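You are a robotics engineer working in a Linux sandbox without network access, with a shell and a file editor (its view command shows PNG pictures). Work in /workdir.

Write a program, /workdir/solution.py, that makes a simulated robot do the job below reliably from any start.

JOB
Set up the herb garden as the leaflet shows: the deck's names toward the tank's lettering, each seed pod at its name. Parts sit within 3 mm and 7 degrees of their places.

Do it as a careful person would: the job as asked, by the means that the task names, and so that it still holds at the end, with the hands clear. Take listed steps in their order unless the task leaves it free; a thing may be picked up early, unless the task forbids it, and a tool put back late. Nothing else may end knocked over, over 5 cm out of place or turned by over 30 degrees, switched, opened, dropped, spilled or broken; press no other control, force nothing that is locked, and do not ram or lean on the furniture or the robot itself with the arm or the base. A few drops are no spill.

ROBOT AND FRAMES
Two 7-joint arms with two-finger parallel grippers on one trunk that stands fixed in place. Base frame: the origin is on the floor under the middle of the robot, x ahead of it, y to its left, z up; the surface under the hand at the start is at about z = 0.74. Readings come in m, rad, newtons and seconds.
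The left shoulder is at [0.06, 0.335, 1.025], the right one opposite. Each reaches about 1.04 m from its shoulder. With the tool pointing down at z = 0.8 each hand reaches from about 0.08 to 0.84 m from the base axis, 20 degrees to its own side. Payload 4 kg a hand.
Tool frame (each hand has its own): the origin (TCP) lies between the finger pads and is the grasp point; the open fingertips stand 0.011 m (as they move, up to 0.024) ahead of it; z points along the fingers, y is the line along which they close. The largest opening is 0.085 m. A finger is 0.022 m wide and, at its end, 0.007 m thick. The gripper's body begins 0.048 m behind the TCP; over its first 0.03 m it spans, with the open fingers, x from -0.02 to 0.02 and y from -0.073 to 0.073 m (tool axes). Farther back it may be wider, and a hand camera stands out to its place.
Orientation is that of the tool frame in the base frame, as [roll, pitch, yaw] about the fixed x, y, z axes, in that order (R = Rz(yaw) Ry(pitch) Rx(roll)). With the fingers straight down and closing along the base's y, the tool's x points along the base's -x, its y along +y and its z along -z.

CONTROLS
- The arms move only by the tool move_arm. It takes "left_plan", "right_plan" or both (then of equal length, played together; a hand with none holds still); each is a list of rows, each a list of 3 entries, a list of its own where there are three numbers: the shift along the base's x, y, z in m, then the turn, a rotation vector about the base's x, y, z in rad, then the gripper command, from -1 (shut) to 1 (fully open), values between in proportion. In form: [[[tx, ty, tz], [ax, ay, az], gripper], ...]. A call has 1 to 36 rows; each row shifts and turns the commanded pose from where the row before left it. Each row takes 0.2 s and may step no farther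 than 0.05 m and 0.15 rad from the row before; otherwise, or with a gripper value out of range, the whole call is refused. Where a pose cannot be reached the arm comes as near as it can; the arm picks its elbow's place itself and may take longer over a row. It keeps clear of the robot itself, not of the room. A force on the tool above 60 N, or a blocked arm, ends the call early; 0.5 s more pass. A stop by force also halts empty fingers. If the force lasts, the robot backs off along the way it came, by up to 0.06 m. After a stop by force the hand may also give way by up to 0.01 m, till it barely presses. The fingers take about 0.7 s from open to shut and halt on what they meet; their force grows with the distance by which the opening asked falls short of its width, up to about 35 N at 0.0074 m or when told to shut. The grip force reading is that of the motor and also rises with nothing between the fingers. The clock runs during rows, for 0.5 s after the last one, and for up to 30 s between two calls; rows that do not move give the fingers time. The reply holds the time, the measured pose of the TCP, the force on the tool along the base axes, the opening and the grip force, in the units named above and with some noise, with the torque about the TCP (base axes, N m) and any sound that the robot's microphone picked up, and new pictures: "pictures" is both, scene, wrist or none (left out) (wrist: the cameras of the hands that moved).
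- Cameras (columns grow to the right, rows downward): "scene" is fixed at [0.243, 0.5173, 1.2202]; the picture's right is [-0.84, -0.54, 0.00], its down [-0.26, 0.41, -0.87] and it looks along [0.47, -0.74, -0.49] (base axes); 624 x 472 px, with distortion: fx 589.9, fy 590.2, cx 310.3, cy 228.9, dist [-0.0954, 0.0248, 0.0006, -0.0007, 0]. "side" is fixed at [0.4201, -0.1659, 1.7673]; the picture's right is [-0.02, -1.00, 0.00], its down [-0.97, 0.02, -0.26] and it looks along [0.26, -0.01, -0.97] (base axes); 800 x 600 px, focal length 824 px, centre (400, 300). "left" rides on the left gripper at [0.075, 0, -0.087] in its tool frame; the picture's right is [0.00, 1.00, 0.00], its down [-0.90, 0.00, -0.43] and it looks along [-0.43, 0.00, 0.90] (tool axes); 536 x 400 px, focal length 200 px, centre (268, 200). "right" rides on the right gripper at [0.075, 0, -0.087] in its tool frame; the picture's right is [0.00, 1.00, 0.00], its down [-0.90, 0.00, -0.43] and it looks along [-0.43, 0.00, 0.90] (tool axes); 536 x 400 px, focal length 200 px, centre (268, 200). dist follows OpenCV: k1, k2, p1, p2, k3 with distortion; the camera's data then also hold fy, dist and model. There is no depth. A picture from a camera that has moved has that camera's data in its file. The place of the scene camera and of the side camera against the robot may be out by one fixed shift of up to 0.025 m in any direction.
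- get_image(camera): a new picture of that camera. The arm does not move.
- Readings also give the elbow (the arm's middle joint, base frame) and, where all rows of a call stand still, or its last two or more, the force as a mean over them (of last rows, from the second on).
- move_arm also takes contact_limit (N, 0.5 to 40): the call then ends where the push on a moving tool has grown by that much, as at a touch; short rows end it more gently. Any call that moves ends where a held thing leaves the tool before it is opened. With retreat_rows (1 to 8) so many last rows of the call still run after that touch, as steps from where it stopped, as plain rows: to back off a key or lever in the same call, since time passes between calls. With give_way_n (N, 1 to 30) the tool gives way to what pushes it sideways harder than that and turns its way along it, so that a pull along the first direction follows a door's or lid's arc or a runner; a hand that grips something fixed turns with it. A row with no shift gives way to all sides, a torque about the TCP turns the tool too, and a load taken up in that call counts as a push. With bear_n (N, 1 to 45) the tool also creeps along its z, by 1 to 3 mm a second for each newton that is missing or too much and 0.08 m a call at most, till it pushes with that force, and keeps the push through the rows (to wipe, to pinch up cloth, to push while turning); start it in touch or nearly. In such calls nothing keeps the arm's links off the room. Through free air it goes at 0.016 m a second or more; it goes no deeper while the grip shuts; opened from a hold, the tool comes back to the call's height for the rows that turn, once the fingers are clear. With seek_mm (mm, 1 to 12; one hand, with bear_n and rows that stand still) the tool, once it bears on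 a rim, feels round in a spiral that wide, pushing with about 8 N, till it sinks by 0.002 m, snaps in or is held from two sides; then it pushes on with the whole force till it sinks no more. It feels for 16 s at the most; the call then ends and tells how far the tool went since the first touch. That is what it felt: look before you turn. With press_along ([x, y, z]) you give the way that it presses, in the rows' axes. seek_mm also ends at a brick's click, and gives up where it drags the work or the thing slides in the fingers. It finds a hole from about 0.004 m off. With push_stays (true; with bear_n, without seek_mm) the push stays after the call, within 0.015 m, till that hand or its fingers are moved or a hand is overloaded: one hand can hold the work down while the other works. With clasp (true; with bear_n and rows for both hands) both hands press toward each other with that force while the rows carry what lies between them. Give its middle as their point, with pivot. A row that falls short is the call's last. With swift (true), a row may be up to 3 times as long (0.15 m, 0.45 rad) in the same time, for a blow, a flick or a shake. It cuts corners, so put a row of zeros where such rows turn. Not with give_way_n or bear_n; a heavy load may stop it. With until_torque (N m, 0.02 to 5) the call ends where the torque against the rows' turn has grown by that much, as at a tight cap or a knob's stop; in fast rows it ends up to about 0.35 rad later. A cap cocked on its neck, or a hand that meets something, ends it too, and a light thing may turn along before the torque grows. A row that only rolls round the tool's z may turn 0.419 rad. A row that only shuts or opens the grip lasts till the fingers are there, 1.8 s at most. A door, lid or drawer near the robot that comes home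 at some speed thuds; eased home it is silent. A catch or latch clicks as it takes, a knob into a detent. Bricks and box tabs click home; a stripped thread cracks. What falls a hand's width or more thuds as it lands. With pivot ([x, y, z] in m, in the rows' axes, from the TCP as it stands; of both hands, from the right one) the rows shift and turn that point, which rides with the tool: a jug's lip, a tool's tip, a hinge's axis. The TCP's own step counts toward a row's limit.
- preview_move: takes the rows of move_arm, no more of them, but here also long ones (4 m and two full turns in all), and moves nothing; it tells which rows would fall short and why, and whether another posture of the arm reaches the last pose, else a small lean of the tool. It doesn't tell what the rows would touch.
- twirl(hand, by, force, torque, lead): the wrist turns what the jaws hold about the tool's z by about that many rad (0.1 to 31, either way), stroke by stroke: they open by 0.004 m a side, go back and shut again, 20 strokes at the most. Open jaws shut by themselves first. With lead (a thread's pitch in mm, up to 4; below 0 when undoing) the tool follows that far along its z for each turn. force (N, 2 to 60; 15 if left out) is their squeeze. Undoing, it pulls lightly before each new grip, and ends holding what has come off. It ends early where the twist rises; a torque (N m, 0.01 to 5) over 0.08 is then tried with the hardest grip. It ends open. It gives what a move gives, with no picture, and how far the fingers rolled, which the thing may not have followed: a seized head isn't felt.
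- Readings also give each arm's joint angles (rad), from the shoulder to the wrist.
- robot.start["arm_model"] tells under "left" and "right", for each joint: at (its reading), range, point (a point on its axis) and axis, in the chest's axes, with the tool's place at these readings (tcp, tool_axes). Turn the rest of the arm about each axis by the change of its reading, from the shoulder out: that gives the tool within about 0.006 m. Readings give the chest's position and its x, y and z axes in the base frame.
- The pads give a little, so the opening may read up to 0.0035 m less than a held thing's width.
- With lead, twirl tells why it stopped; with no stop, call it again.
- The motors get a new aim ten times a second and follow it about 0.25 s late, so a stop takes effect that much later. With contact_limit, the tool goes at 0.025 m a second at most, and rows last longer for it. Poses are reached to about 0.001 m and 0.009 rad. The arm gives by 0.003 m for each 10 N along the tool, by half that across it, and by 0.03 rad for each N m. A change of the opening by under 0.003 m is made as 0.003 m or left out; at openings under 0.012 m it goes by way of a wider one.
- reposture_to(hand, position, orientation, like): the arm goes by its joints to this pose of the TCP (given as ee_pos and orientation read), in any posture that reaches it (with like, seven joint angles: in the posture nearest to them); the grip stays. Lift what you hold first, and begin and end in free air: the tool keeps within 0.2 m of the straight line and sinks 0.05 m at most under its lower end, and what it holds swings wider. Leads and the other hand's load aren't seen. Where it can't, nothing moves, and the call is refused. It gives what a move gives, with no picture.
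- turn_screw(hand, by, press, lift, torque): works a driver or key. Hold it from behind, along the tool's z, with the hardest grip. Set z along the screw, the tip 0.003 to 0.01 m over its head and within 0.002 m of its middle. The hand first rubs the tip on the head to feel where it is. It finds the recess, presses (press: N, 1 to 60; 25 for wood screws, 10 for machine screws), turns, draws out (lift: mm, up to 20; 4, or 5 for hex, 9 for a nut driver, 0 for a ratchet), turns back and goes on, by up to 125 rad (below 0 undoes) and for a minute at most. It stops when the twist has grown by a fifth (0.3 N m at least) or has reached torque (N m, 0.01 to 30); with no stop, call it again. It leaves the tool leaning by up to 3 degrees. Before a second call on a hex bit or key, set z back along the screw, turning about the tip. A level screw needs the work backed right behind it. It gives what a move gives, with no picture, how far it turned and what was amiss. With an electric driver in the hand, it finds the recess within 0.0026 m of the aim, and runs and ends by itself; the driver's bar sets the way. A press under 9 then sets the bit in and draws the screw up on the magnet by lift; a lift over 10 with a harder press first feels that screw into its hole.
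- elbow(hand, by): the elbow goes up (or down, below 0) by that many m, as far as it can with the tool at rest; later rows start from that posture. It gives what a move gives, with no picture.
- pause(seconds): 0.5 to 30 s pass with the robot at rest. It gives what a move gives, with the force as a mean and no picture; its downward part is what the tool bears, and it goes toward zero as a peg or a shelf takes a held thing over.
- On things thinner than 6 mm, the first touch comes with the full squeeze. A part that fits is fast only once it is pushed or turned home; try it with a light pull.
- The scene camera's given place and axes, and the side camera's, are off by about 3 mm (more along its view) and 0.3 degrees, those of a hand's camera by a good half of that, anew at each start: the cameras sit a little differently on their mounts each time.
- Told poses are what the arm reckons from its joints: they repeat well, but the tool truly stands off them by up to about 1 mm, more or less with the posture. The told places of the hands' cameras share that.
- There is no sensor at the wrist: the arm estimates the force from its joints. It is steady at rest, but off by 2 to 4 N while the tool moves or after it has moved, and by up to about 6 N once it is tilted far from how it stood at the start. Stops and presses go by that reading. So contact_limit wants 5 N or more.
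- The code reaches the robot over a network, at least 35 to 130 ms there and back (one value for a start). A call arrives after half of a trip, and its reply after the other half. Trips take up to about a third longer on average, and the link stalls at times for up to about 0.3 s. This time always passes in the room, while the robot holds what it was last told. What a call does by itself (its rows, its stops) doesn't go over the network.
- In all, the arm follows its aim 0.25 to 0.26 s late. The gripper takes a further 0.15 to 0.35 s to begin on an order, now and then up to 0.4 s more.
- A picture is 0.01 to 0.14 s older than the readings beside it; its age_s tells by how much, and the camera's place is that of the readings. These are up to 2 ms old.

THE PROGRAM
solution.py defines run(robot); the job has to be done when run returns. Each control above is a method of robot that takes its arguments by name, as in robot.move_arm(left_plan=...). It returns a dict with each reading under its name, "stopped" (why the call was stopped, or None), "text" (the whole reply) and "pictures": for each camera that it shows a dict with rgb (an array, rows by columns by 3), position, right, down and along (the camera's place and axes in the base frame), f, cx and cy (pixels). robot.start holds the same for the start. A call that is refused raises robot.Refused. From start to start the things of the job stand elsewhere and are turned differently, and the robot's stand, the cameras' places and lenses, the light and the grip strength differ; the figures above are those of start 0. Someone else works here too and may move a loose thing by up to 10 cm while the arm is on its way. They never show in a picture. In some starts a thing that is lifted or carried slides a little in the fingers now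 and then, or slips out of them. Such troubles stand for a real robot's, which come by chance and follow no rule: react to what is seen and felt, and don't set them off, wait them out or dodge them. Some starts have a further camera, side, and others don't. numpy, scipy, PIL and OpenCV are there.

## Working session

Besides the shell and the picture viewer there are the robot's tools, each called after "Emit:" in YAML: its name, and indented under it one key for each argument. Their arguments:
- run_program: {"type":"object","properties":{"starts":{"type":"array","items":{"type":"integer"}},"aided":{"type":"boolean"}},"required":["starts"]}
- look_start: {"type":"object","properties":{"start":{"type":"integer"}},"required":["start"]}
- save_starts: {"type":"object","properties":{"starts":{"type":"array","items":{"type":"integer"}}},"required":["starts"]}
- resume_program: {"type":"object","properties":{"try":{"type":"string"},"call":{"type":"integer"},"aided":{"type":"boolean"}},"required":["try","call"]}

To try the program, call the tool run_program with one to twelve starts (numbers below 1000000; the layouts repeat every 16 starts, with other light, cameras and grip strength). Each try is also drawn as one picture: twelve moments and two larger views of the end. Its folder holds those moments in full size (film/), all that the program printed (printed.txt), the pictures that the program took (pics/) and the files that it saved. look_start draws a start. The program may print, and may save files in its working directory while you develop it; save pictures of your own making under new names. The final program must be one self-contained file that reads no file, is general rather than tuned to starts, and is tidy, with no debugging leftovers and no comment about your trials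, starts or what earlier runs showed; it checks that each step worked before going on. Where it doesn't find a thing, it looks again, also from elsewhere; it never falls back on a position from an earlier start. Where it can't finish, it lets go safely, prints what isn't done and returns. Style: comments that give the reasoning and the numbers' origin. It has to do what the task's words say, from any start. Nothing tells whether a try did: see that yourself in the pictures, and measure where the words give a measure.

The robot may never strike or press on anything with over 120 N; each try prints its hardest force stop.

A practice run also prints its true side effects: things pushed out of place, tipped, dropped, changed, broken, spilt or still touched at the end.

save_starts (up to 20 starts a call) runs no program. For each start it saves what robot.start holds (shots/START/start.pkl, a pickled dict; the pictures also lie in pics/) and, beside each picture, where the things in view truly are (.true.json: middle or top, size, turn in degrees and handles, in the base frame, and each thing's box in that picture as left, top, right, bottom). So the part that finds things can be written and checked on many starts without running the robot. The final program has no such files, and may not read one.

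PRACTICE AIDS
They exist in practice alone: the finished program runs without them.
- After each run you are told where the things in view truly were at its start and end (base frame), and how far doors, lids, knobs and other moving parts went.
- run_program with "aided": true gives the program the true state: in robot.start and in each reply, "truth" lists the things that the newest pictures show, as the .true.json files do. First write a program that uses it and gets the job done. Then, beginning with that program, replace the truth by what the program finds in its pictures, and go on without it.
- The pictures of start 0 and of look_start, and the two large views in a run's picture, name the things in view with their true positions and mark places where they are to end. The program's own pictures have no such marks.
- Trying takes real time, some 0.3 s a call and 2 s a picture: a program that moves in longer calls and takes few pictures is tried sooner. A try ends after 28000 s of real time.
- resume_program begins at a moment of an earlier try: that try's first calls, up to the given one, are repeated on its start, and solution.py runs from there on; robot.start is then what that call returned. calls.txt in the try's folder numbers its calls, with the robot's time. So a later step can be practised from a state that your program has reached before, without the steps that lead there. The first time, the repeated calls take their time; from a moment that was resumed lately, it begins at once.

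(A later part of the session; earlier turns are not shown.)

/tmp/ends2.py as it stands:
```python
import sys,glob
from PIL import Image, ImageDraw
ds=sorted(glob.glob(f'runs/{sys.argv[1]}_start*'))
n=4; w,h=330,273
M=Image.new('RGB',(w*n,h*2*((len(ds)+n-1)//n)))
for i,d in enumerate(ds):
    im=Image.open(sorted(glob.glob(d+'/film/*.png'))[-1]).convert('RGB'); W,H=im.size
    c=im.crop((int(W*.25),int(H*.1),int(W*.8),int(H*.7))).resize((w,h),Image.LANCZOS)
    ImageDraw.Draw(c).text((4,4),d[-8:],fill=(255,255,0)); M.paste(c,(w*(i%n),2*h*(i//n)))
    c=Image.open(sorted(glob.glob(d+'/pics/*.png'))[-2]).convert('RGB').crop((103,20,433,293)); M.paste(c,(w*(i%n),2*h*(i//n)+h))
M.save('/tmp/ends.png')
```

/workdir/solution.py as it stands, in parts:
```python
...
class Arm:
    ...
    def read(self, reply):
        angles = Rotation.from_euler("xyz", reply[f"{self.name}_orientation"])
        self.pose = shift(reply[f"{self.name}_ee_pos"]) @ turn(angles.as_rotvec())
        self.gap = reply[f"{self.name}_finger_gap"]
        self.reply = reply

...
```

Emit:
run_program:
  starts: [528,529,530,531,532,533,534,535,536,537,538,539]

```text
start 528: the program ran to its end; ended at 816 s after 549 calls; force stops 0; side effects: none; picture: runs/050_start528/film.png
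truly, at the start (base frame, m): garden tank middle [0.684, -0.155, 0.77], turned -85.0 degrees; water pump middle [0.481, 0.061, 0.763], turned -77.0 degrees; planting deck middle [0.499, -0.147, 0.754], turned -89.0 degrees; grow basket middle [0.68, 0.055, 0.759], turned -83.0 degrees; basil pod middle [0.495, -0.424, 0.764], turned -103.0 degrees; grow dome middle [0.612, -0.353, 0.758], turned -82.0 degrees; grow basket middle [0.681, 0.135, 0.759], turned -99.0 degrees; dill pod middle [0.557, -0.324, 0.764], turned -77.0 degrees; grow dome middle [0.631, -0.43, 0.758], turned -94.0 degrees; grow basket middle [0.75, 0.058, 0.759], turned -72.0 degrees; chive pod middle [0.47, -0.355, 0.764], turned -91.0 degrees; grow dome middle [0.699, -0.35, 0.758], turned -92.0 degrees; grow basket middle [0.76, 0.137, 0.759], turned -110.0 degrees; thyme pod middle [0.549, -0.423, 0.764], turned -100.0 degrees; grow dome middle [0.814, -0.422, 0.758], turned -57.0 degrees; lamp post middle [0.594, 0.099, 0.747], turned 9.0 degrees
truly, at the end (base frame, m): garden tank middle [0.684, -0.155, 0.77], turned -85.0 degrees; water pump middle [0.67, -0.156, 0.767], turned -85.0 degrees; planting deck middle [0.671, -0.156, 0.807], turned -85.0 degrees; grow basket middle [0.686, -0.253, 0.795], turned -47.0 degrees; basil pod middle [0.669, -0.059, 0.804], turned -67.0 degrees; grow dome middle [0.686, -0.253, 0.822], turned -77.0 degrees; grow basket middle [0.681, -0.195, 0.795], turned -66.0 degrees; dill pod middle [0.674, -0.116, 0.804], turned -59.0 degrees; grow dome middle [0.681, -0.195, 0.822], turned -74.0 degrees; grow basket middle [0.674, -0.116, 0.795], turned -100.0 degrees; chive pod middle [0.681, -0.196, 0.804], turned -67.0 degrees; grow dome middle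 [0.675, -0.116, 0.822], turned -72.0 degrees; grow basket middle [0.668, -0.059, 0.795], turned -137.0 degrees; thyme pod middle [0.687, -0.253, 0.804], turned -82.0 degrees; grow dome middle [0.669, -0.058, 0.822], turned -22.0 degrees; lamp post middle [0.738, -0.15, 0.845], turned -85.0 degrees
The garden is set up.

start 529: the program ran to its end; ended at 799 s after 545 calls; force stops 0; side effects: none; picture: runs/050_start529/film.png
truly, at the start (base frame, m): garden tank middle [0.71, -0.172, 0.77], turned -77.0 degrees; water pump middle [0.474, 0.069, 0.763], turned -70.0 degrees; planting deck middle [0.497, -0.164, 0.754], turned -86.0 degrees; grow basket middle [0.654, 0.032, 0.759], turned -73.0 degrees; basil pod middle [0.563, -0.444, 0.764], turned -111.0 degrees; grow dome middle [0.597, -0.363, 0.758], turned -93.0 degrees; grow basket middle [0.672, 0.116, 0.759], turned -77.0 degrees; dill pod middle [0.653, -0.372, 0.764], turned -65.0 degrees; grow dome middle [0.64, -0.435, 0.758], turned -70.0 degrees; grow basket middle [0.811, 0.065, 0.759], turned -118.0 degrees; chive pod middle [0.47, -0.335, 0.764], turned -97.0 degrees; grow dome middle [0.778, -0.364, 0.758], turned -105.0 degrees; grow basket middle [0.718, 0.052, 0.759], turned -112.0 degrees; thyme pod middle [0.542, -0.37, 0.764], turned -87.0 degrees; grow dome middle [0.71, -0.371, 0.758], turned -82.0 degrees; lamp post middle [0.582, 0.087, 0.747], turned 12.0 degrees
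truly, at the end (base frame, m): garden tank middle [0.71, -0.172, 0.77], turned -77.0 degrees; water pump middle [0.697, -0.175, 0.767], turned -77.0 degrees; planting deck middle [0.697, -0.175, 0.807], turned -77.0 degrees; grow basket middle [0.725, -0.27, 0.795], turned -135.0 degrees; basil pod middle [0.682, -0.078, 0.804], turned -81.0 degrees; grow dome middle [0.725, -0.27, 0.822], turned -80.0 degrees; grow basket middle [0.711, -0.213, 0.795], turned -169.0 degrees; dill pod middle [0.695, -0.135, 0.804], turned -51.0 degrees; grow dome middle [0.711, -0.214, 0.822], turned -43.0 degrees; grow basket middle [0.682, -0.078, 0.795], turned -137.0 degrees; chive pod middle [0.71, -0.213, 0.804], turned -88.0 degrees; grow dome middle [0.683, -0.079, 0.822], turned -107.0 degrees; grow basket middle [0.694, -0.135, 0.795], turned -69.0 degrees; thyme pod middle [0.724, -0.269, 0.804], turned -74.0 degrees; grow dome middle [0.694, -0.135, 0.822], turned -69.0 degrees; lamp post middle [0.763, -0.16, 0.845], turned 103.0 degrees
The pump: it isn't between the fingers.
The garden is set up.

start 530: the program ran to its end; ended at 802 s after 545 calls; force stops 0; side effects: none; picture: runs/050_start530/film.png
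truly, at the start (base frame, m): garden tank middle [0.698, -0.124, 0.77], turned -88.0 degrees; water pump middle [0.538, 0.049, 0.763], turned -111.0 degrees; planting deck middle [0.527, -0.14, 0.754], turned -93.0 degrees; grow basket middle [0.666, 0.053, 0.759], turned -113.0 degrees; basil pod middle [0.529, -0.459, 0.764], turned -69.0 degrees; grow dome middle [0.606, -0.337, 0.758], turned -61.0 degrees; grow basket middle [0.67, 0.149, 0.759], turned -64.0 degrees; dill pod middle [0.533, -0.337, 0.764], turned -85.0 degrees; grow dome middle [0.611, -0.447, 0.758], turned -100.0 degrees; grow basket middle [0.784, 0.053, 0.759], turned -72.0 degrees; chive pod middle [0.484, -0.338, 0.764], turned -73.0 degrees; grow dome middle [0.683, -0.354, 0.758], turned -118.0 degrees; grow basket middle [0.817, 0.123, 0.759], turned -126.0 degrees; thyme pod middle [0.547, -0.388, 0.764], turned -97.0 degrees; grow dome middle [0.764, -0.47, 0.758], turned -97.0 degrees; lamp post middle [0.61, 0.111, 0.747], turned 4.0 degrees
truly, at the end (base frame, m): garden tank middle [0.698, -0.124, 0.77], turned -88.0 degrees; water pump middle [0.685, -0.124, 0.767], turned -88.0 degrees; planting deck middle [0.685, -0.124, 0.807], turned -88.0 degrees; grow basket middle [0.695, -0.221, 0.795], turned -128.0 degrees; basil pod middle [0.686, -0.026, 0.804], turned -32.0 degrees; grow dome middle [0.696, -0.22, 0.822], turned -43.0 degrees; grow basket middle [0.692, -0.163, 0.795], turned -17.0 degrees; dill pod middle [0.69, -0.085, 0.804], turned -39.0 degrees; grow dome middle [0.692, -0.163, 0.822], turned -68.0 degrees; grow basket middle [0.69, -0.084, 0.795], turned -133.0 degrees; chive pod middle [0.692, -0.163, 0.804], turned -56.0 degrees; grow dome middle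 [0.69, -0.084, 0.822], turned -85.0 degrees; grow basket middle [0.686, -0.026, 0.795], turned -172.0 degrees; thyme pod middle [0.695, -0.221, 0.804], turned -79.0 degrees; grow dome middle [0.686, -0.025, 0.822], turned -65.0 degrees; lamp post middle [0.752, -0.121, 0.845], turned -88.0 degrees
The garden is set up.

start 531: the program ran to its end; ended at 746 s after 521 calls; force stops 0; side effects: none; picture: runs/050_start531/film.png
truly, at the start (base frame, m): garden tank middle [0.722, -0.164, 0.77], turned -93.0 degrees; water pump middle [0.531, 0.071, 0.763], turned -79.0 degrees; planting deck middle [0.562, -0.138, 0.754], turned -85.0 degrees; grow basket middle [0.668, 0.042, 0.759], turned -80.0 degrees; basil pod middle [0.46, -0.431, 0.764], turned -96.0 degrees; grow dome middle [0.626, -0.365, 0.758], turned -78.0 degrees; grow basket middle [0.66, 0.132, 0.759], turned -98.0 degrees; dill pod middle [0.565, -0.341, 0.764], turned -92.0 degrees; grow dome middle [0.616, -0.453, 0.758], turned -74.0 degrees; grow basket middle [0.762, 0.059, 0.759], turned -85.0 degrees; chive pod middle [0.511, -0.343, 0.764], turned -125.0 degrees; grow dome middle [0.77, -0.375, 0.758], turned -83.0 degrees; grow basket middle [0.777, 0.121, 0.759], turned -120.0 degrees; thyme pod middle [0.552, -0.398, 0.764], turned -102.0 degrees; grow dome middle [0.698, -0.399, 0.758], turned -104.0 degrees; lamp post middle [0.594, 0.127, 0.747], turned -11.0 degrees
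truly, at the end (base frame, m): garden tank middle [0.722, -0.164, 0.77], turned -93.0 degrees; water pump middle [0.708, -0.163, 0.767], turned -93.0 degrees; planting deck middle [0.709, -0.163, 0.807], turned -93.0 degrees; grow basket middle [0.709, -0.261, 0.795], turned -70.0 degrees; basil pod middle [0.72, -0.065, 0.804], turned -67.0 degrees; grow dome middle [0.709, -0.26, 0.822], turned -67.0 degrees; grow basket middle [0.713, -0.202, 0.795], turned -85.0 degrees; dill pod middle [0.717, -0.124, 0.804], turned -66.0 degrees; grow dome middle [0.713, -0.202, 0.822], turned -48.0 degrees; grow basket middle [0.717, -0.124, 0.795], turned -44.0 degrees; chive pod middle [0.713, -0.202, 0.804], turned -116.0 degrees; grow dome middle [0.721, -0.064, 0.822], turned -56.0 degrees; grow basket middle [0.721, -0.064, 0.795], turned -138.0 degrees; thyme pod middle [0.709, -0.261, 0.804], turned -92.0 degrees; grow dome middle [0.718, -0.123, 0.822], turned -77.0 degrees; lamp post middle [0.776, -0.166, 0.845], turned -93.0 degrees
The garden is set up.

start 532: the program ran to its end; ended at 827 s after 558 calls; force stops 0; side effects: none; picture: runs/050_start532/film.png
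truly, at the start (base frame, m): garden tank middle [0.713, -0.161, 0.77], turned -92.0 degrees; water pump middle [0.52, 0.098, 0.763], turned -82.0 degrees; planting deck middle [0.525, -0.141, 0.754], turned -95.0 degrees; grow basket middle [0.642, 0.029, 0.759], turned -82.0 degrees; basil pod middle [0.55, -0.476, 0.764], turned -121.0 degrees; grow dome middle [0.612, -0.357, 0.758], turned -104.0 degrees; grow basket middle [0.675, 0.101, 0.759], turned -105.0 degrees; dill pod middle [0.528, -0.339, 0.764], turned -90.0 degrees; grow dome middle [0.768, -0.443, 0.758], turned -80.0 degrees; grow basket middle [0.725, 0.028, 0.759], turned -103.0 degrees; chive pod middle [0.455, -0.364, 0.764], turned -100.0 degrees; grow dome middle [0.783, -0.36, 0.758], turned -96.0 degrees; grow basket middle [0.835, 0.106, 0.759], turned -81.0 degrees; thyme pod middle [0.64, -0.436, 0.764], turned -61.0 degrees; grow dome middle [0.709, -0.364, 0.758], turned -94.0 degrees; lamp post middle [0.575, 0.11, 0.747], turned 8.0 degrees
truly, at the end (base frame, m): garden tank middle [0.713, -0.161, 0.77], turned -92.0 degrees; water pump middle [0.7, -0.16, 0.767], turned -92.0 degrees; planting deck middle [0.701, -0.161, 0.807], turned -92.0 degrees; grow basket middle [0.705, -0.259, 0.795], turned -83.0 degrees; basil pod middle [0.709, -0.062, 0.804], turned -94.0 degrees; grow dome middle [0.705, -0.259, 0.822], turned -90.0 degrees; grow basket middle [0.706, -0.201, 0.795], turned -77.0 degrees; dill pod middle [0.707, -0.12, 0.804], turned -73.0 degrees; grow dome middle [0.708, -0.121, 0.822], turned -37.0 degrees; grow basket middle [0.708, -0.12, 0.795], turned -90.0 degrees; chive pod middle [0.706, -0.201, 0.804], turned -87.0 degrees; grow dome middle [0.709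, -0.063, 0.822], turned -22.0 degrees; grow basket middle [0.709, -0.063, 0.795], turned -126.0 degrees; thyme pod middle [0.705, -0.26, 0.804], turned -50.0 degrees; grow dome middle [0.705, -0.201, 0.822], turned -80.0 degrees; lamp post middle [0.768, -0.162, 0.845], turned -92.0 degrees
The pump: things aren't where they were.
The garden is set up.

start 533: the program ran to its end; ended at 817 s after 565 calls; force stops 0; side effects: none; picture: runs/050_start533/film.png
truly, at the start (base frame, m): garden tank middle [0.701, -0.168, 0.77], turned -97.0 degrees; water pump middle [0.466, 0.05, 0.763], turned -64.0 degrees; planting deck middle [0.5, -0.175, 0.754], turned -86.0 degrees; grow basket middle [0.647, 0.045, 0.759], turned -79.0 degrees; basil pod middle [0.467, -0.412, 0.764], turned -88.0 degrees; grow dome middle [0.61, -0.372, 0.758], turned -88.0 degrees; grow basket middle [0.797, 0.07, 0.759], turned -62.0 degrees; dill pod middle [0.54, -0.343, 0.764], turned -80.0 degrees; grow dome middle [0.578, -0.471, 0.758], turned -83.0 degrees; grow basket middle [0.714, 0.065, 0.759], turned -87.0 degrees; chive pod middle [0.44, -0.355, 0.764], turned -106.0 degrees; grow dome middle [0.773, -0.369, 0.758], turned -87.0 degrees; grow basket middle [0.646, 0.127, 0.759], turned -123.0 degrees; thyme pod middle [0.509, -0.437, 0.764], turned -90.0 degrees; grow dome middle [0.66, -0.445, 0.758], turned -83.0 degrees; lamp post middle [0.53, 0.088, 0.747], turned 7.0 degrees
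truly, at the end (base frame, m): garden tank middle [0.701, -0.168, 0.77], turned -97.0 degrees; water pump middle [0.688, -0.167, 0.767], turned -97.0 degrees; planting deck middle [0.688, -0.166, 0.807], turned -97.0 degrees; grow basket middle [0.682, -0.264, 0.795], turned -101.0 degrees; basil pod middle [0.706, -0.07, 0.804], turned -49.0 degrees; grow dome middle [0.689, -0.207, 0.822], turned -65.0 degrees; grow basket middle [0.705, -0.07, 0.795], turned -83.0 degrees; dill pod middle [0.699, -0.128, 0.804], turned -56.0 degrees; grow dome middle [0.682, -0.263, 0.822], turned -60.0 degrees; grow basket middle [0.699, -0.128, 0.795], turned -65.0 degrees; chive pod middle [0.689, -0.206, 0.804], turned -86.0 degrees; grow dome middle [0.706, -0.07, 0.822], turned -64.0 degrees; grow basket middle [0.689, -0.207, 0.795], turned -116.0 degrees; thyme pod middle [0.682, -0.264, 0.804], turned -64.0 degrees; grow dome middle [0.699, -0.128, 0.822], turned -60.0 degrees; lamp post middle [0.755, -0.175, 0.845], turned -97.0 degrees
The dome: it left the fingers.
The garden is set up.

start 534: the program ran to its end; ended at 840 s after 562 calls; force stops 0; side effects: none; picture: runs/050_start534/film.png
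truly, at the start (base frame, m): garden tank middle [0.72, -0.154, 0.77], turned -121.0 degrees; water pump middle [0.462, 0.066, 0.763], turned -111.0 degrees; planting deck middle [0.498, -0.145, 0.754], turned -90.0 degrees; grow basket middle [0.634, 0.035, 0.759], turned -89.0 degrees; basil pod middle [0.551, -0.467, 0.764], turned -97.0 degrees; grow dome middle [0.614, -0.36, 0.758], turned -109.0 degrees; grow basket middle [0.652, 0.094, 0.759], turned -77.0 degrees; dill pod middle [0.555, -0.347, 0.764], turned -89.0 degrees; grow dome middle [0.639, -0.464, 0.758], turned -96.0 degrees; grow basket middle [0.78, 0.036, 0.759], turned -66.0 degrees; chive pod middle [0.46, -0.375, 0.764], turned -110.0 degrees; grow dome middle [0.698, -0.363, 0.758], turned -90.0 degrees; grow basket middle [0.721, 0.113, 0.759], turned -108.0 degrees; thyme pod middle [0.552, -0.392, 0.764], turned -105.0 degrees; grow dome middle [0.779, -0.424, 0.758], turned -102.0 degrees; lamp post middle [0.562, 0.144, 0.747], turned 9.0 degrees
truly, at the end (base frame, m): garden tank middle [0.72, -0.154, 0.77], turned -121.0 degrees; water pump middle [0.709, -0.148, 0.767], turned -121.0 degrees; planting deck middle [0.708, -0.147, 0.807], turned -121.0 degrees; grow basket middle [0.664, -0.235, 0.795], turned -103.0 degrees; basil pod middle [0.763, -0.067, 0.804], turned -57.0 degrees; grow dome middle [0.664, -0.235, 0.822], turned -95.0 degrees; grow basket middle [0.692, -0.185, 0.795], turned -92.0 degrees; dill pod middle [0.734, -0.115, 0.804], turned -87.0 degrees; grow dome middle [0.693, -0.184, 0.822], turned -67.0 degrees; grow basket middle [0.763, -0.067, 0.795], turned -64.0 degrees; chive pod middle [0.692, -0.185, 0.804], turned -93.0 degrees; grow dome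 middle [0.734, -0.116, 0.822], turned -61.0 degrees; grow basket middle [0.734, -0.116, 0.795], turned -106.0 degrees; thyme pod middle [0.664, -0.235, 0.804], turned -148.0 degrees; grow dome middle [0.763, -0.067, 0.822], turned -72.0 degrees; lamp post middle [0.767, -0.182, 0.845], turned -121.0 degrees
The thyme: it left the fingers.
The garden is set up.

start 535: the program ran to its end; ended at 879 s after 570 calls; force stops 0; side effects: none; picture: runs/050_start535/film.png
truly, at the start (base frame, m): garden tank middle [0.7, -0.185, 0.77], turned -91.0 degrees; water pump middle [0.504, 0.059, 0.763], turned -79.0 degrees; planting deck middle [0.529, -0.169, 0.754], turned -80.0 degrees; grow basket middle [0.653, 0.041, 0.759], turned -103.0 degrees; basil pod middle [0.451, -0.383, 0.764], turned -98.0 degrees; grow dome middle [0.612, -0.363, 0.758], turned -83.0 degrees; grow basket middle [0.645, 0.144, 0.759], turned -80.0 degrees; dill pod middle [0.526, -0.343, 0.764], turned -100.0 degrees; grow dome middle [0.619, -0.443, 0.758], turned -76.0 degrees; grow basket middle [0.739, 0.058, 0.759], turned -81.0 degrees; chive pod middle [0.475, -0.339, 0.764], turned -91.0 degrees; grow dome middle [0.742, -0.368, 0.758], turned -97.0 degrees; grow basket middle [0.818, 0.076, 0.759], turned -62.0 degrees; thyme pod middle [0.541, -0.408, 0.764], turned -75.0 degrees; grow dome middle [0.752, -0.466, 0.758], turned -93.0 degrees; lamp post middle [0.578, 0.137, 0.747], turned -10.0 degrees
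truly, at the end (base frame, m): garden tank middle [0.7, -0.185, 0.77], turned -91.0 degrees; water pump middle [0.686, -0.185, 0.767], turned -91.0 degrees; planting deck middle [0.687, -0.185, 0.807], turned -91.0 degrees; grow basket middle [0.691, -0.283, 0.795], turned -119.0 degrees; basil pod middle [0.695, -0.089, 0.804], turned -71.0 degrees; grow dome middle [0.691, -0.283, 0.822], turned -69.0 degrees; grow basket middle [0.693, -0.226, 0.795], turned -66.0 degrees; dill pod middle [0.695, -0.146, 0.804], turned -72.0 degrees; grow dome middle [0.693, -0.226, 0.822], turned -47.0 degrees; grow basket middle [0.695, -0.146, 0.795], turned -39.0 degrees; chive pod middle [0.693, -0.227, 0.804], turned -73.0 degrees; grow dome middle [0.695, -0.145, 0.822], turned -84.0 degrees; grow basket middle [0.696, -0.088, 0.795], turned -91.0 degrees; thyme pod middle [0.692, -0.283, 0.804], turned -62.0 degrees; grow dome middle [0.696, -0.088, 0.822], turned -49.0 degrees; lamp post middle [0.754, -0.186, 0.845], turned -91.0 degrees
The post: it isn't between the fingers.
The garden is set up.

start 536: the program ran to its end; ended at 778 s after 569 calls; force stops 0; side effects: none; picture: runs/050_start536/film.png
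truly, at the start (base frame, m): garden tank middle [0.713, -0.166, 0.77], turned -76.0 degrees; water pump middle [0.462, 0.039, 0.763], turned -95.0 degrees; planting deck middle [0.493, -0.175, 0.754], turned -91.0 degrees; grow basket middle [0.794, 0.023, 0.759], turned -86.0 degrees; basil pod middle [0.46, -0.429, 0.764], turned -94.0 degrees; grow dome middle [0.598, -0.364, 0.758], turned -50.0 degrees; grow basket middle [0.649, 0.06, 0.759], turned -112.0 degrees; dill pod middle [0.536, -0.354, 0.764], turned -74.0 degrees; grow dome middle [0.586, -0.457, 0.758], turned -87.0 degrees; grow basket middle [0.847, -0.024, 0.759], turned -88.0 degrees; chive pod middle [0.483, -0.351, 0.764], turned -96.0 degrees; grow dome middle [0.738, -0.369, 0.758], turned -83.0 degrees; grow basket middle [0.613, 0.168, 0.759], turned -114.0 degrees; thyme pod middle [0.651, -0.444, 0.764], turned -78.0 degrees; grow dome middle [0.757, -0.445, 0.758], turned -57.0 degrees; lamp post middle [0.52, 0.087, 0.747], turned 9.0 degrees
truly, at the end (base frame, m): garden tank middle [0.713, -0.166, 0.77], turned -76.0 degrees; water pump middle [0.701, -0.169, 0.767], turned -76.0 degrees; planting deck middle [0.7, -0.168, 0.807], turned -77.0 degrees; grow basket middle [0.696, -0.128, 0.795], turned -119.0 degrees; basil pod middle [0.683, -0.072, 0.804], turned -65.0 degrees; grow dome middle [0.728, -0.262, 0.822], turned -37.0 degrees; grow basket middle [0.728, -0.262, 0.795], turned -141.0 degrees; dill pod middle [0.696, -0.128, 0.804], turned -58.0 degrees; grow dome middle [0.715, -0.207, 0.822], turned -58.0 degrees; grow basket middle [0.683, -0.071, 0.795], turned -61.0 degrees; chive pod middle [0.715, -0.206, 0.804], turned -81.0 degrees; grow dome middle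 [0.696, -0.128, 0.822], turned -53.0 degrees; grow basket middle [0.715, -0.206, 0.795], turned -99.0 degrees; thyme pod middle [0.727, -0.261, 0.804], turned -64.0 degrees; grow dome middle [0.684, -0.071, 0.822], turned -29.0 degrees; lamp post middle [0.766, -0.153, 0.845], turned 104.0 degrees
The garden is set up.

start 537: the program ran to its end; ended at 832 s after 567 calls; force stops 0; side effects: none; picture: runs/050_start537/film.png
truly, at the start (base frame, m): garden tank middle [0.698, -0.134, 0.77], turned -90.0 degrees; water pump middle [0.535, 0.083, 0.763], turned -103.0 degrees; planting deck middle [0.532, -0.142, 0.754], turned -80.0 degrees; grow basket middle [0.659, 0.062, 0.759], turned -100.0 degrees; basil pod middle [0.452, -0.396, 0.764], turned -75.0 degrees; grow dome middle [0.603, -0.34, 0.758], turned -117.0 degrees; grow basket middle [0.667, 0.137, 0.759], turned -91.0 degrees; dill pod middle [0.526, -0.347, 0.764], turned -83.0 degrees; grow dome middle [0.62, -0.441, 0.758], turned -81.0 degrees; grow basket middle [0.718, 0.046, 0.759], turned -88.0 degrees; chive pod middle [0.448, -0.342, 0.764], turned -77.0 degrees; grow dome middle [0.72, -0.323, 0.758], turned -108.0 degrees; grow basket middle [0.779, 0.095, 0.759], turned -119.0 degrees; thyme pod middle [0.526, -0.449, 0.764], turned -89.0 degrees; grow dome middle [0.696, -0.44, 0.758], turned -73.0 degrees; lamp post middle [0.599, 0.141, 0.747], turned 1.0 degrees
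truly, at the end (base frame, m): garden tank middle [0.698, -0.134, 0.77], turned -90.0 degrees; water pump middle [0.685, -0.135, 0.767], turned -90.0 degrees; planting deck middle [0.685, -0.135, 0.807], turned -90.0 degrees; grow basket middle [0.691, -0.232, 0.795], turned -84.0 degrees; basil pod middle [0.692, -0.037, 0.804], turned -45.0 degrees; grow dome middle [0.691, -0.232, 0.822], turned -102.0 degrees; grow basket middle [0.692, -0.093, 0.795], turned -61.0 degrees; dill pod middle [0.692, -0.094, 0.804], turned -50.0 degrees; grow dome middle [0.691, -0.173, 0.822], turned -51.0 degrees; grow basket middle [0.691, -0.174, 0.795], turned -102.0 degrees; chive pod middle [0.692, -0.174, 0.804], turned -62.0 degrees; grow dome middle [0.691, -0.037, 0.822], turned -83.0 degrees; grow basket middle [0.691, -0.037, 0.795], turned -150.0 degrees; thyme pod middle [0.69, -0.232, 0.804], turned -58.0 degrees; grow dome middle [0.692, -0.093, 0.822], turned -42.0 degrees; lamp post middle [0.753, -0.134, 0.845], turned -90.0 degrees
The dome: it isn't between the fingers.
The garden is set up.

start 538: the program ran to its end; ended at 837 s after 582 calls; force stops 0; side effects: none; picture: runs/050_start538/film.png
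truly, at the start (base frame, m): garden tank middle [0.71, -0.156, 0.77], turned -96.0 degrees; water pump middle [0.507, 0.02, 0.763], turned -71.0 degrees; planting deck middle [0.503, -0.168, 0.754], turned -90.0 degrees; grow basket middle [0.636, 0.035, 0.759], turned -104.0 degrees; basil pod middle [0.534, -0.485, 0.764], turned -92.0 degrees; grow dome middle [0.605, -0.364, 0.758], turned -87.0 degrees; grow basket middle [0.639, 0.114, 0.759], turned -76.0 degrees; dill pod middle [0.588, -0.275, 0.764], turned -103.0 degrees; grow dome middle [0.592, -0.447, 0.758], turned -90.0 degrees; grow basket middle [0.768, 0.03, 0.759], turned -82.0 degrees; chive pod middle [0.54, -0.441, 0.764], turned -86.0 degrees; grow dome middle [0.768, -0.357, 0.758], turned -83.0 degrees; grow basket middle [0.7, 0.108, 0.759], turned -86.0 degrees; thyme pod middle [0.516, -0.35, 0.764], turned -68.0 degrees; grow dome middle [0.701, -0.427, 0.758], turned -66.0 degrees; lamp post middle [0.56, 0.139, 0.747], turned -2.0 degrees
truly, at the end (base frame, m): garden tank middle [0.71, -0.156, 0.77], turned -96.0 degrees; water pump middle [0.697, -0.154, 0.767], turned -96.0 degrees; planting deck middle [0.698, -0.154, 0.807], turned -96.0 degrees; grow basket middle [0.694, -0.252, 0.795], turned -114.0 degrees; basil pod middle [0.712, -0.057, 0.804], turned -93.0 degrees; grow dome middle [0.7, -0.193, 0.822], turned -62.0 degrees; grow basket middle [0.7, -0.194, 0.795], turned -50.0 degrees; dill pod middle [0.706, -0.115, 0.804], turned -76.0 degrees; grow dome middle [0.694, -0.252, 0.822], turned -65.0 degrees; grow basket middle [0.713, -0.057, 0.795], turned -104.0 degrees; chive pod middle [0.7, -0.194, 0.804], turned -31.0 degrees; grow dome middle [0.713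, -0.056, 0.822], turned -60.0 degrees; grow basket middle [0.707, -0.115, 0.795], turned -50.0 degrees; thyme pod middle [0.693, -0.253, 0.804], turned -55.0 degrees; grow dome middle [0.707, -0.115, 0.822], turned -41.0 degrees; lamp post middle [0.765, -0.161, 0.845], turned -96.0 degrees
The pump: things aren't where they were.
The garden is set up.

start 539: the program ran to its end; ended at 807 s after 535 calls; force stops 0; side effects: none; picture: runs/050_start539/film.png
truly, at the start (base frame, m): garden tank middle [0.703, -0.171, 0.77], turned -97.0 degrees; water pump middle [0.505, 0.101, 0.763], turned -75.0 degrees; planting deck middle [0.505, -0.149, 0.754], turned -101.0 degrees; grow basket middle [0.673, 0.026, 0.759], turned -80.0 degrees; basil pod middle [0.527, -0.443, 0.764], turned -80.0 degrees; grow dome middle [0.613, -0.362, 0.758], turned -92.0 degrees; grow basket middle [0.652, 0.119, 0.759], turned -107.0 degrees; dill pod middle [0.562, -0.323, 0.764], turned -89.0 degrees; grow dome middle [0.621, -0.442, 0.758], turned -81.0 degrees; grow basket middle [0.785, 0.027, 0.759], turned -94.0 degrees; chive pod middle [0.492, -0.329, 0.764], turned -80.0 degrees; grow dome middle [0.73, -0.36, 0.758], turned -111.0 degrees; grow basket middle [0.756, 0.162, 0.759], turned -77.0 degrees; thyme pod middle [0.479, -0.4, 0.764], turned -108.0 degrees; grow dome middle [0.738, -0.474, 0.758], turned -122.0 degrees; lamp post middle [0.559, 0.099, 0.747], turned 6.0 degrees
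truly, at the end (base frame, m): garden tank middle [0.703, -0.171, 0.77], turned -97.0 degrees; water pump middle [0.69, -0.169, 0.767], turned -97.0 degrees; planting deck middle [0.69, -0.169, 0.807], turned -97.0 degrees; grow basket middle [0.684, -0.267, 0.795], turned -85.0 degrees; basil pod middle [0.708, -0.074, 0.804], turned -41.0 degrees; grow dome middle [0.683, -0.267, 0.822], turned -84.0 degrees; grow basket middle [0.691, -0.21, 0.795], turned -113.0 degrees; dill pod middle [0.7, -0.13, 0.804], turned -66.0 degrees; grow dome middle [0.691, -0.21, 0.822], turned -58.0 degrees; grow basket middle [0.7, -0.13, 0.795], turned -53.0 degrees; chive pod middle [0.691, -0.21, 0.804], turned -76.0 degrees; grow dome middle [0.701, -0.13, 0.822], turned -88.0 degrees; grow basket middle [0.709, -0.074, 0.795], turned -98.0 degrees; thyme pod middle [0.683, -0.266, 0.804], turned -83.0 degrees; grow dome middle [0.709, -0.074, 0.822], turned -84.0 degrees; lamp post middle [0.757, -0.177, 0.845], turned -97.0 degrees
The garden is set up.
```

```bash
cd /workdir && cat /tmp/meas.py; python3 /tmp/ends2.py 050; python3 /tmp/meas.py <<'E'
528:684 -155 -85;670 -156;671 -156;686 -253;669 -59;686 -253;681 -195;674 -116;681 -195;674 -116;681 -196;675 -116;668 -59;687 -253;669 -58;738 -150
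529:710 -172 -77;697 -175;697 -175;725 -270;682 -78;725 -270;711 -213;695 -135;711 -214;682 -78;710 -213;683 -79;694 -135;724 -269;694 -135;763 -160
530:698 -124 -88;685 -124;685 -124;695 -221;686 -26;696 -220;692 -163;690 -85;692 -163;690 -84;692 -163;690 -84;686 -26;695 -221;686 -25;752 -121
531:722 -164 -93;708 -163;709 -163;709 -261;720 -65;709 -260;713 -202;717 -124;713 -202;717 -124;713 -202;721 -64;721 -64;709 -261;718 -123;776 -166
532:713 -161 -92;700 -160;701 -161;705 -259;709 -62;705 -259;706 -201;707 -120;708 -121;708 -120;706 -201;709 -63;709 -63;705 -260;705 -201;768 -162
533:701 -168 -97;688 -167;688 -166;682 -264;706 -70;689 -207;705 -70;699 -128;682 -263;699 -128;689 -206;706 -70;689 -207;682 -264;699 -128;755 -175
534:720 -154 -121;709 -148;708 -147;664 -235;763 -67;664 -235;692 -185;734 -115;693 -184;763 -67;692 -185;734 -116;734 -116;664 -235;763 -67;767 -182
535:700 -185 -91;686 -185;687 -185;691 -283;695 -89;691 -283;693 -226;695 -146;693 -226;695 -146;693 -227;695 -145;696 -88;692 -283;696 -88;754 -186
536:713 -166 -76;701 -169;700 -168;696 -128;683 -72;728 -262;728 -262;696 -128;715 -207;683 -71;715 -206;696 -128;715 -206;727 -261;684 -71;766 -153
537:698 -134 -90;685 -135;685 -135;691 -232;692 -37;691 -232;692 -93;692 -94;691 -173;691 -174;692 -174;691 -37;691 -37;690 -232;692 -93;753 -134
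538:710 -156 -96;697 -154;698 -154;694 -252;712 -57;700 -193;700 -194;706 -115;694 -252;713 -57;700 -194;713 -56;707 -115;693 -253;707 -115;765 -161
539:703 -171 -97;690 -169;690 -169;684 -267;708 -74;683 -267;691 -210;700 -130;691 -210;700 -130;691 -210;701 -130;709 -74;683 -266;709 -74;757 -177
E
```

```text
import numpy as np,sys
def check(name,txt):
    v=[[float(x) for x in p.split()] for p in txt.split(';')]
    tank,pump,deck,post=v[0],v[1],v[2],v[-1]; rest=np.array(v[3:-1])
    best=None
    for d in np.linspace(-.5,.5,11):   # the turn is told in whole degrees
        a=np.radians(tank[2]+d); R=np.array([[np.cos(a),np.sin(a)],[-np.sin(a),np.cos(a)]])
        loc=lambda p:R@(np.array(p[:2])-tank[:2])+[0,13]
        H=np.array([(x,6) for x in(-98,-40,40,98)])
        L=np.array([loc(p) for p in rest]); idx=np.linalg.norm(L[:,None]-H,axis=2).argmin(1); e=np.linalg.norm(L-H[idx],axis=1)
        r=(np.sum(e**2),np.linalg.norm(loc(pump)),np.linalg.norm(loc(deck)),e[0::3].max(),e[1::3].max(),e[2::3].max(),np.linalg.norm(loc(post)-[0,69.2]),list(idx[1::3]))
        if best is None or r[0]<best[0]: best=r
    print(name,'pump %.1f deck %.1f baskets %.1f pods %.1f domes %.1f post %.1f'%best[1:7],'pod order',[int(i) for i in best[7]])
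for l in sys.stdin:
    if l.strip(): check(*l.split(':'))
528 pump 1.1 deck 0.2 baskets 1.0 pods 1.3 domes 1.6 post 2.0 pod order [0, 1, 2, 3]
529 pump 0.4 deck 0.4 baskets 1.0 pods 1.9 domes 1.7 post 1.9 pod order [0, 1, 2, 3]
530 pump 0.6 deck 0.6 baskets 1.5 pods 1.5 domes 2.3 post 2.2 pod order [0, 1, 2, 3]
531 pump 1.0 deck 0.2 baskets 1.8 pods 1.6 domes 1.8 post 2.5 pod order [0, 1, 2, 3]
532 pump 0.7 deck 1.1 baskets 1.6 pods 2.0 domes 1.6 post 1.3 pod order [0, 1, 2, 3]
533 pump 0.6 deck 0.4 baskets 1.0 pods 0.9 domes 1.4 post 1.8 pod order [0, 1, 2, 3]
534 pump 0.6 deck 0.9 baskets 1.6 pods 1.6 domes 1.3 post 1.5 pod order [0, 1, 2, 3]
535 pump 1.0 deck 0.3 baskets 1.6 pods 2.3 domes 1.5 post 2.2 pod order [0, 1, 2, 3]
536 pump 0.6 deck 1.1 baskets 1.4 pods 2.8 domes 1.5 post 1.7 pod order [0, 1, 2, 3]
537 pump 1.0 deck 1.0 baskets 1.3 pods 1.2 domes 1.3 post 1.2 pod order [0, 1, 2, 3]
538 pump 0.8 deck 1.2 baskets 1.4 pods 1.4 domes 2.3 post 1.0 pod order [0, 1, 2, 3]
539 pump 0.3 deck 0.3 baskets 1.3 pods 1.4 domes 1.1 post 2.1 pod order [0, 1, 2, 3]
```

View /tmp/ends.png

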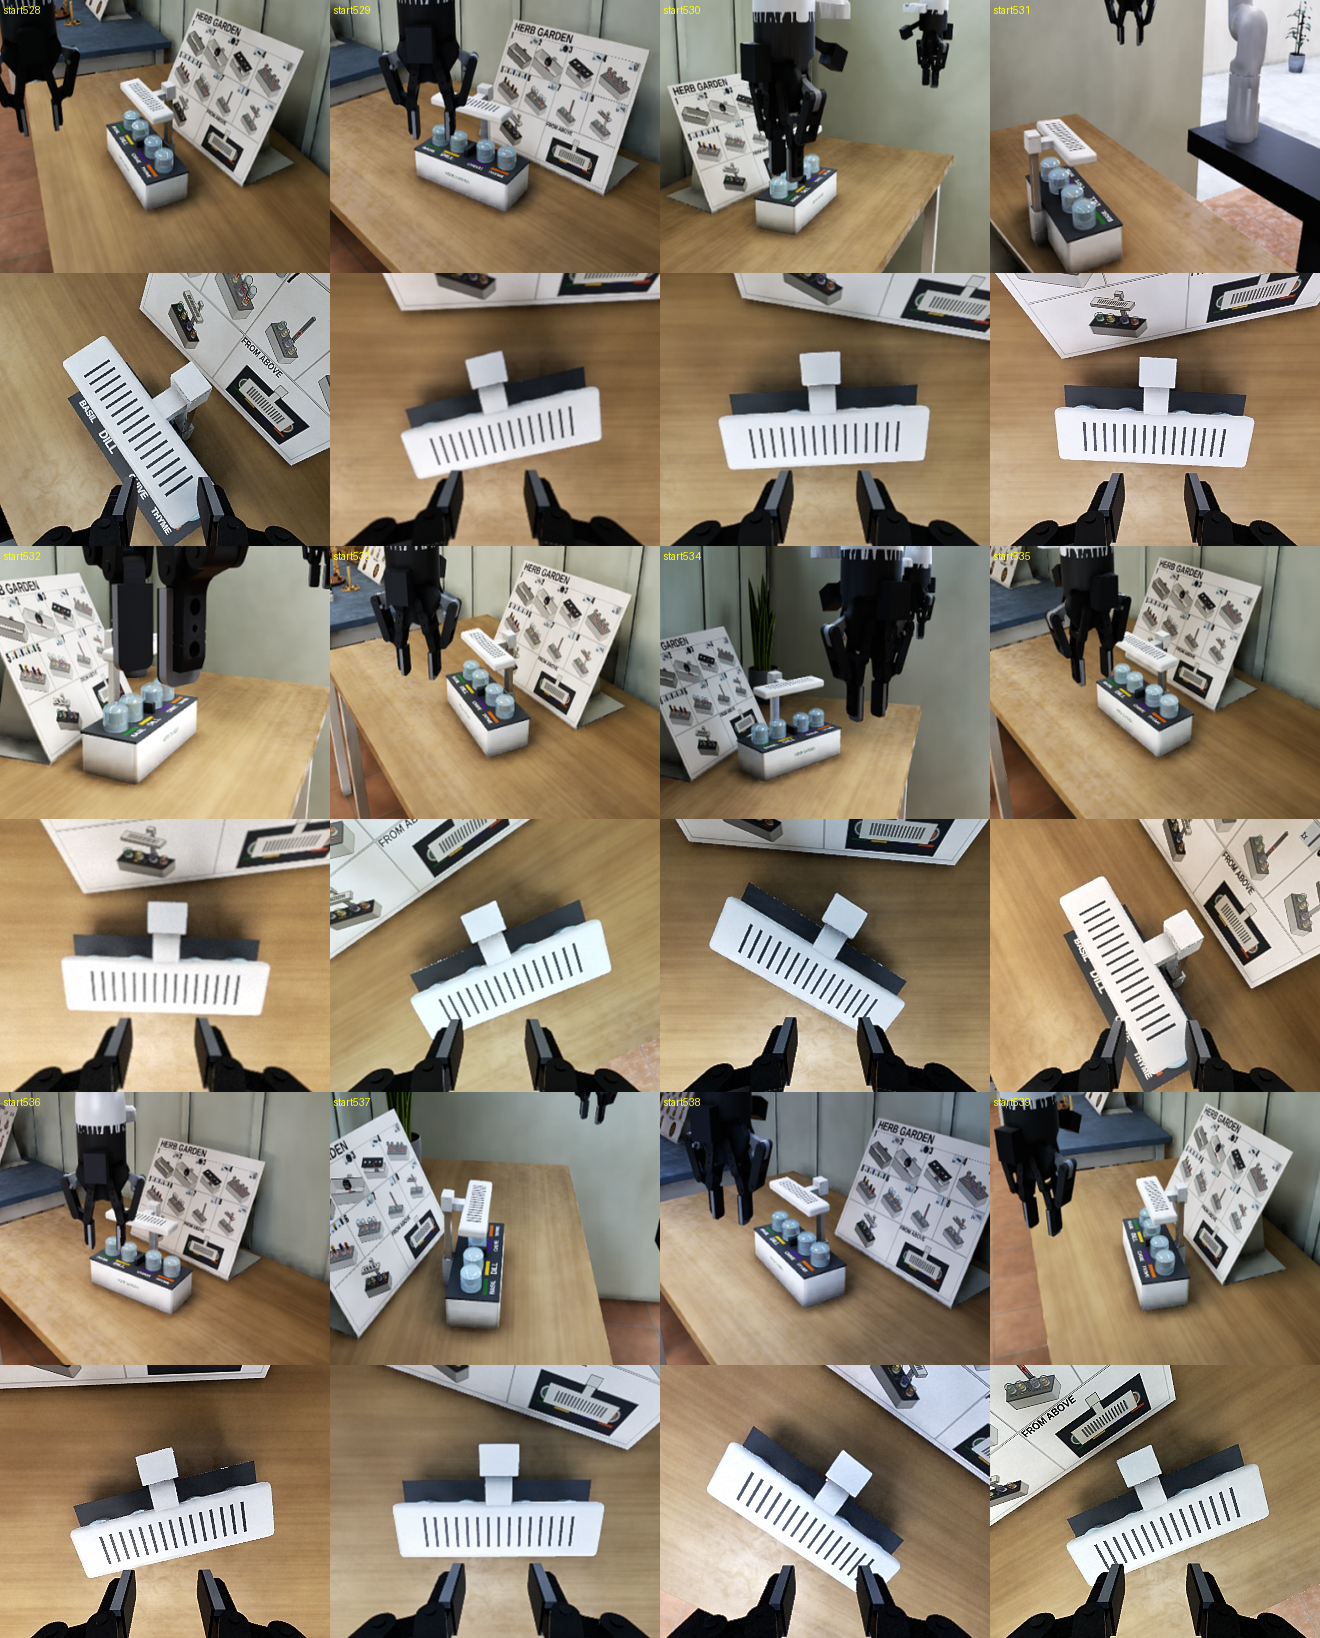

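```bash
cd /workdir && cmp solution.py final_050.py && echo "same as tested build" && python3 -c "import ast;ast.parse(open('solution.py').read());print('parses')" && wc -l solution.py && grep -nE "open\(|pickle|truth|imwrite|\.save\(" solution.py | head
```

```text
same as tested build
parses
1881 solution.py
```

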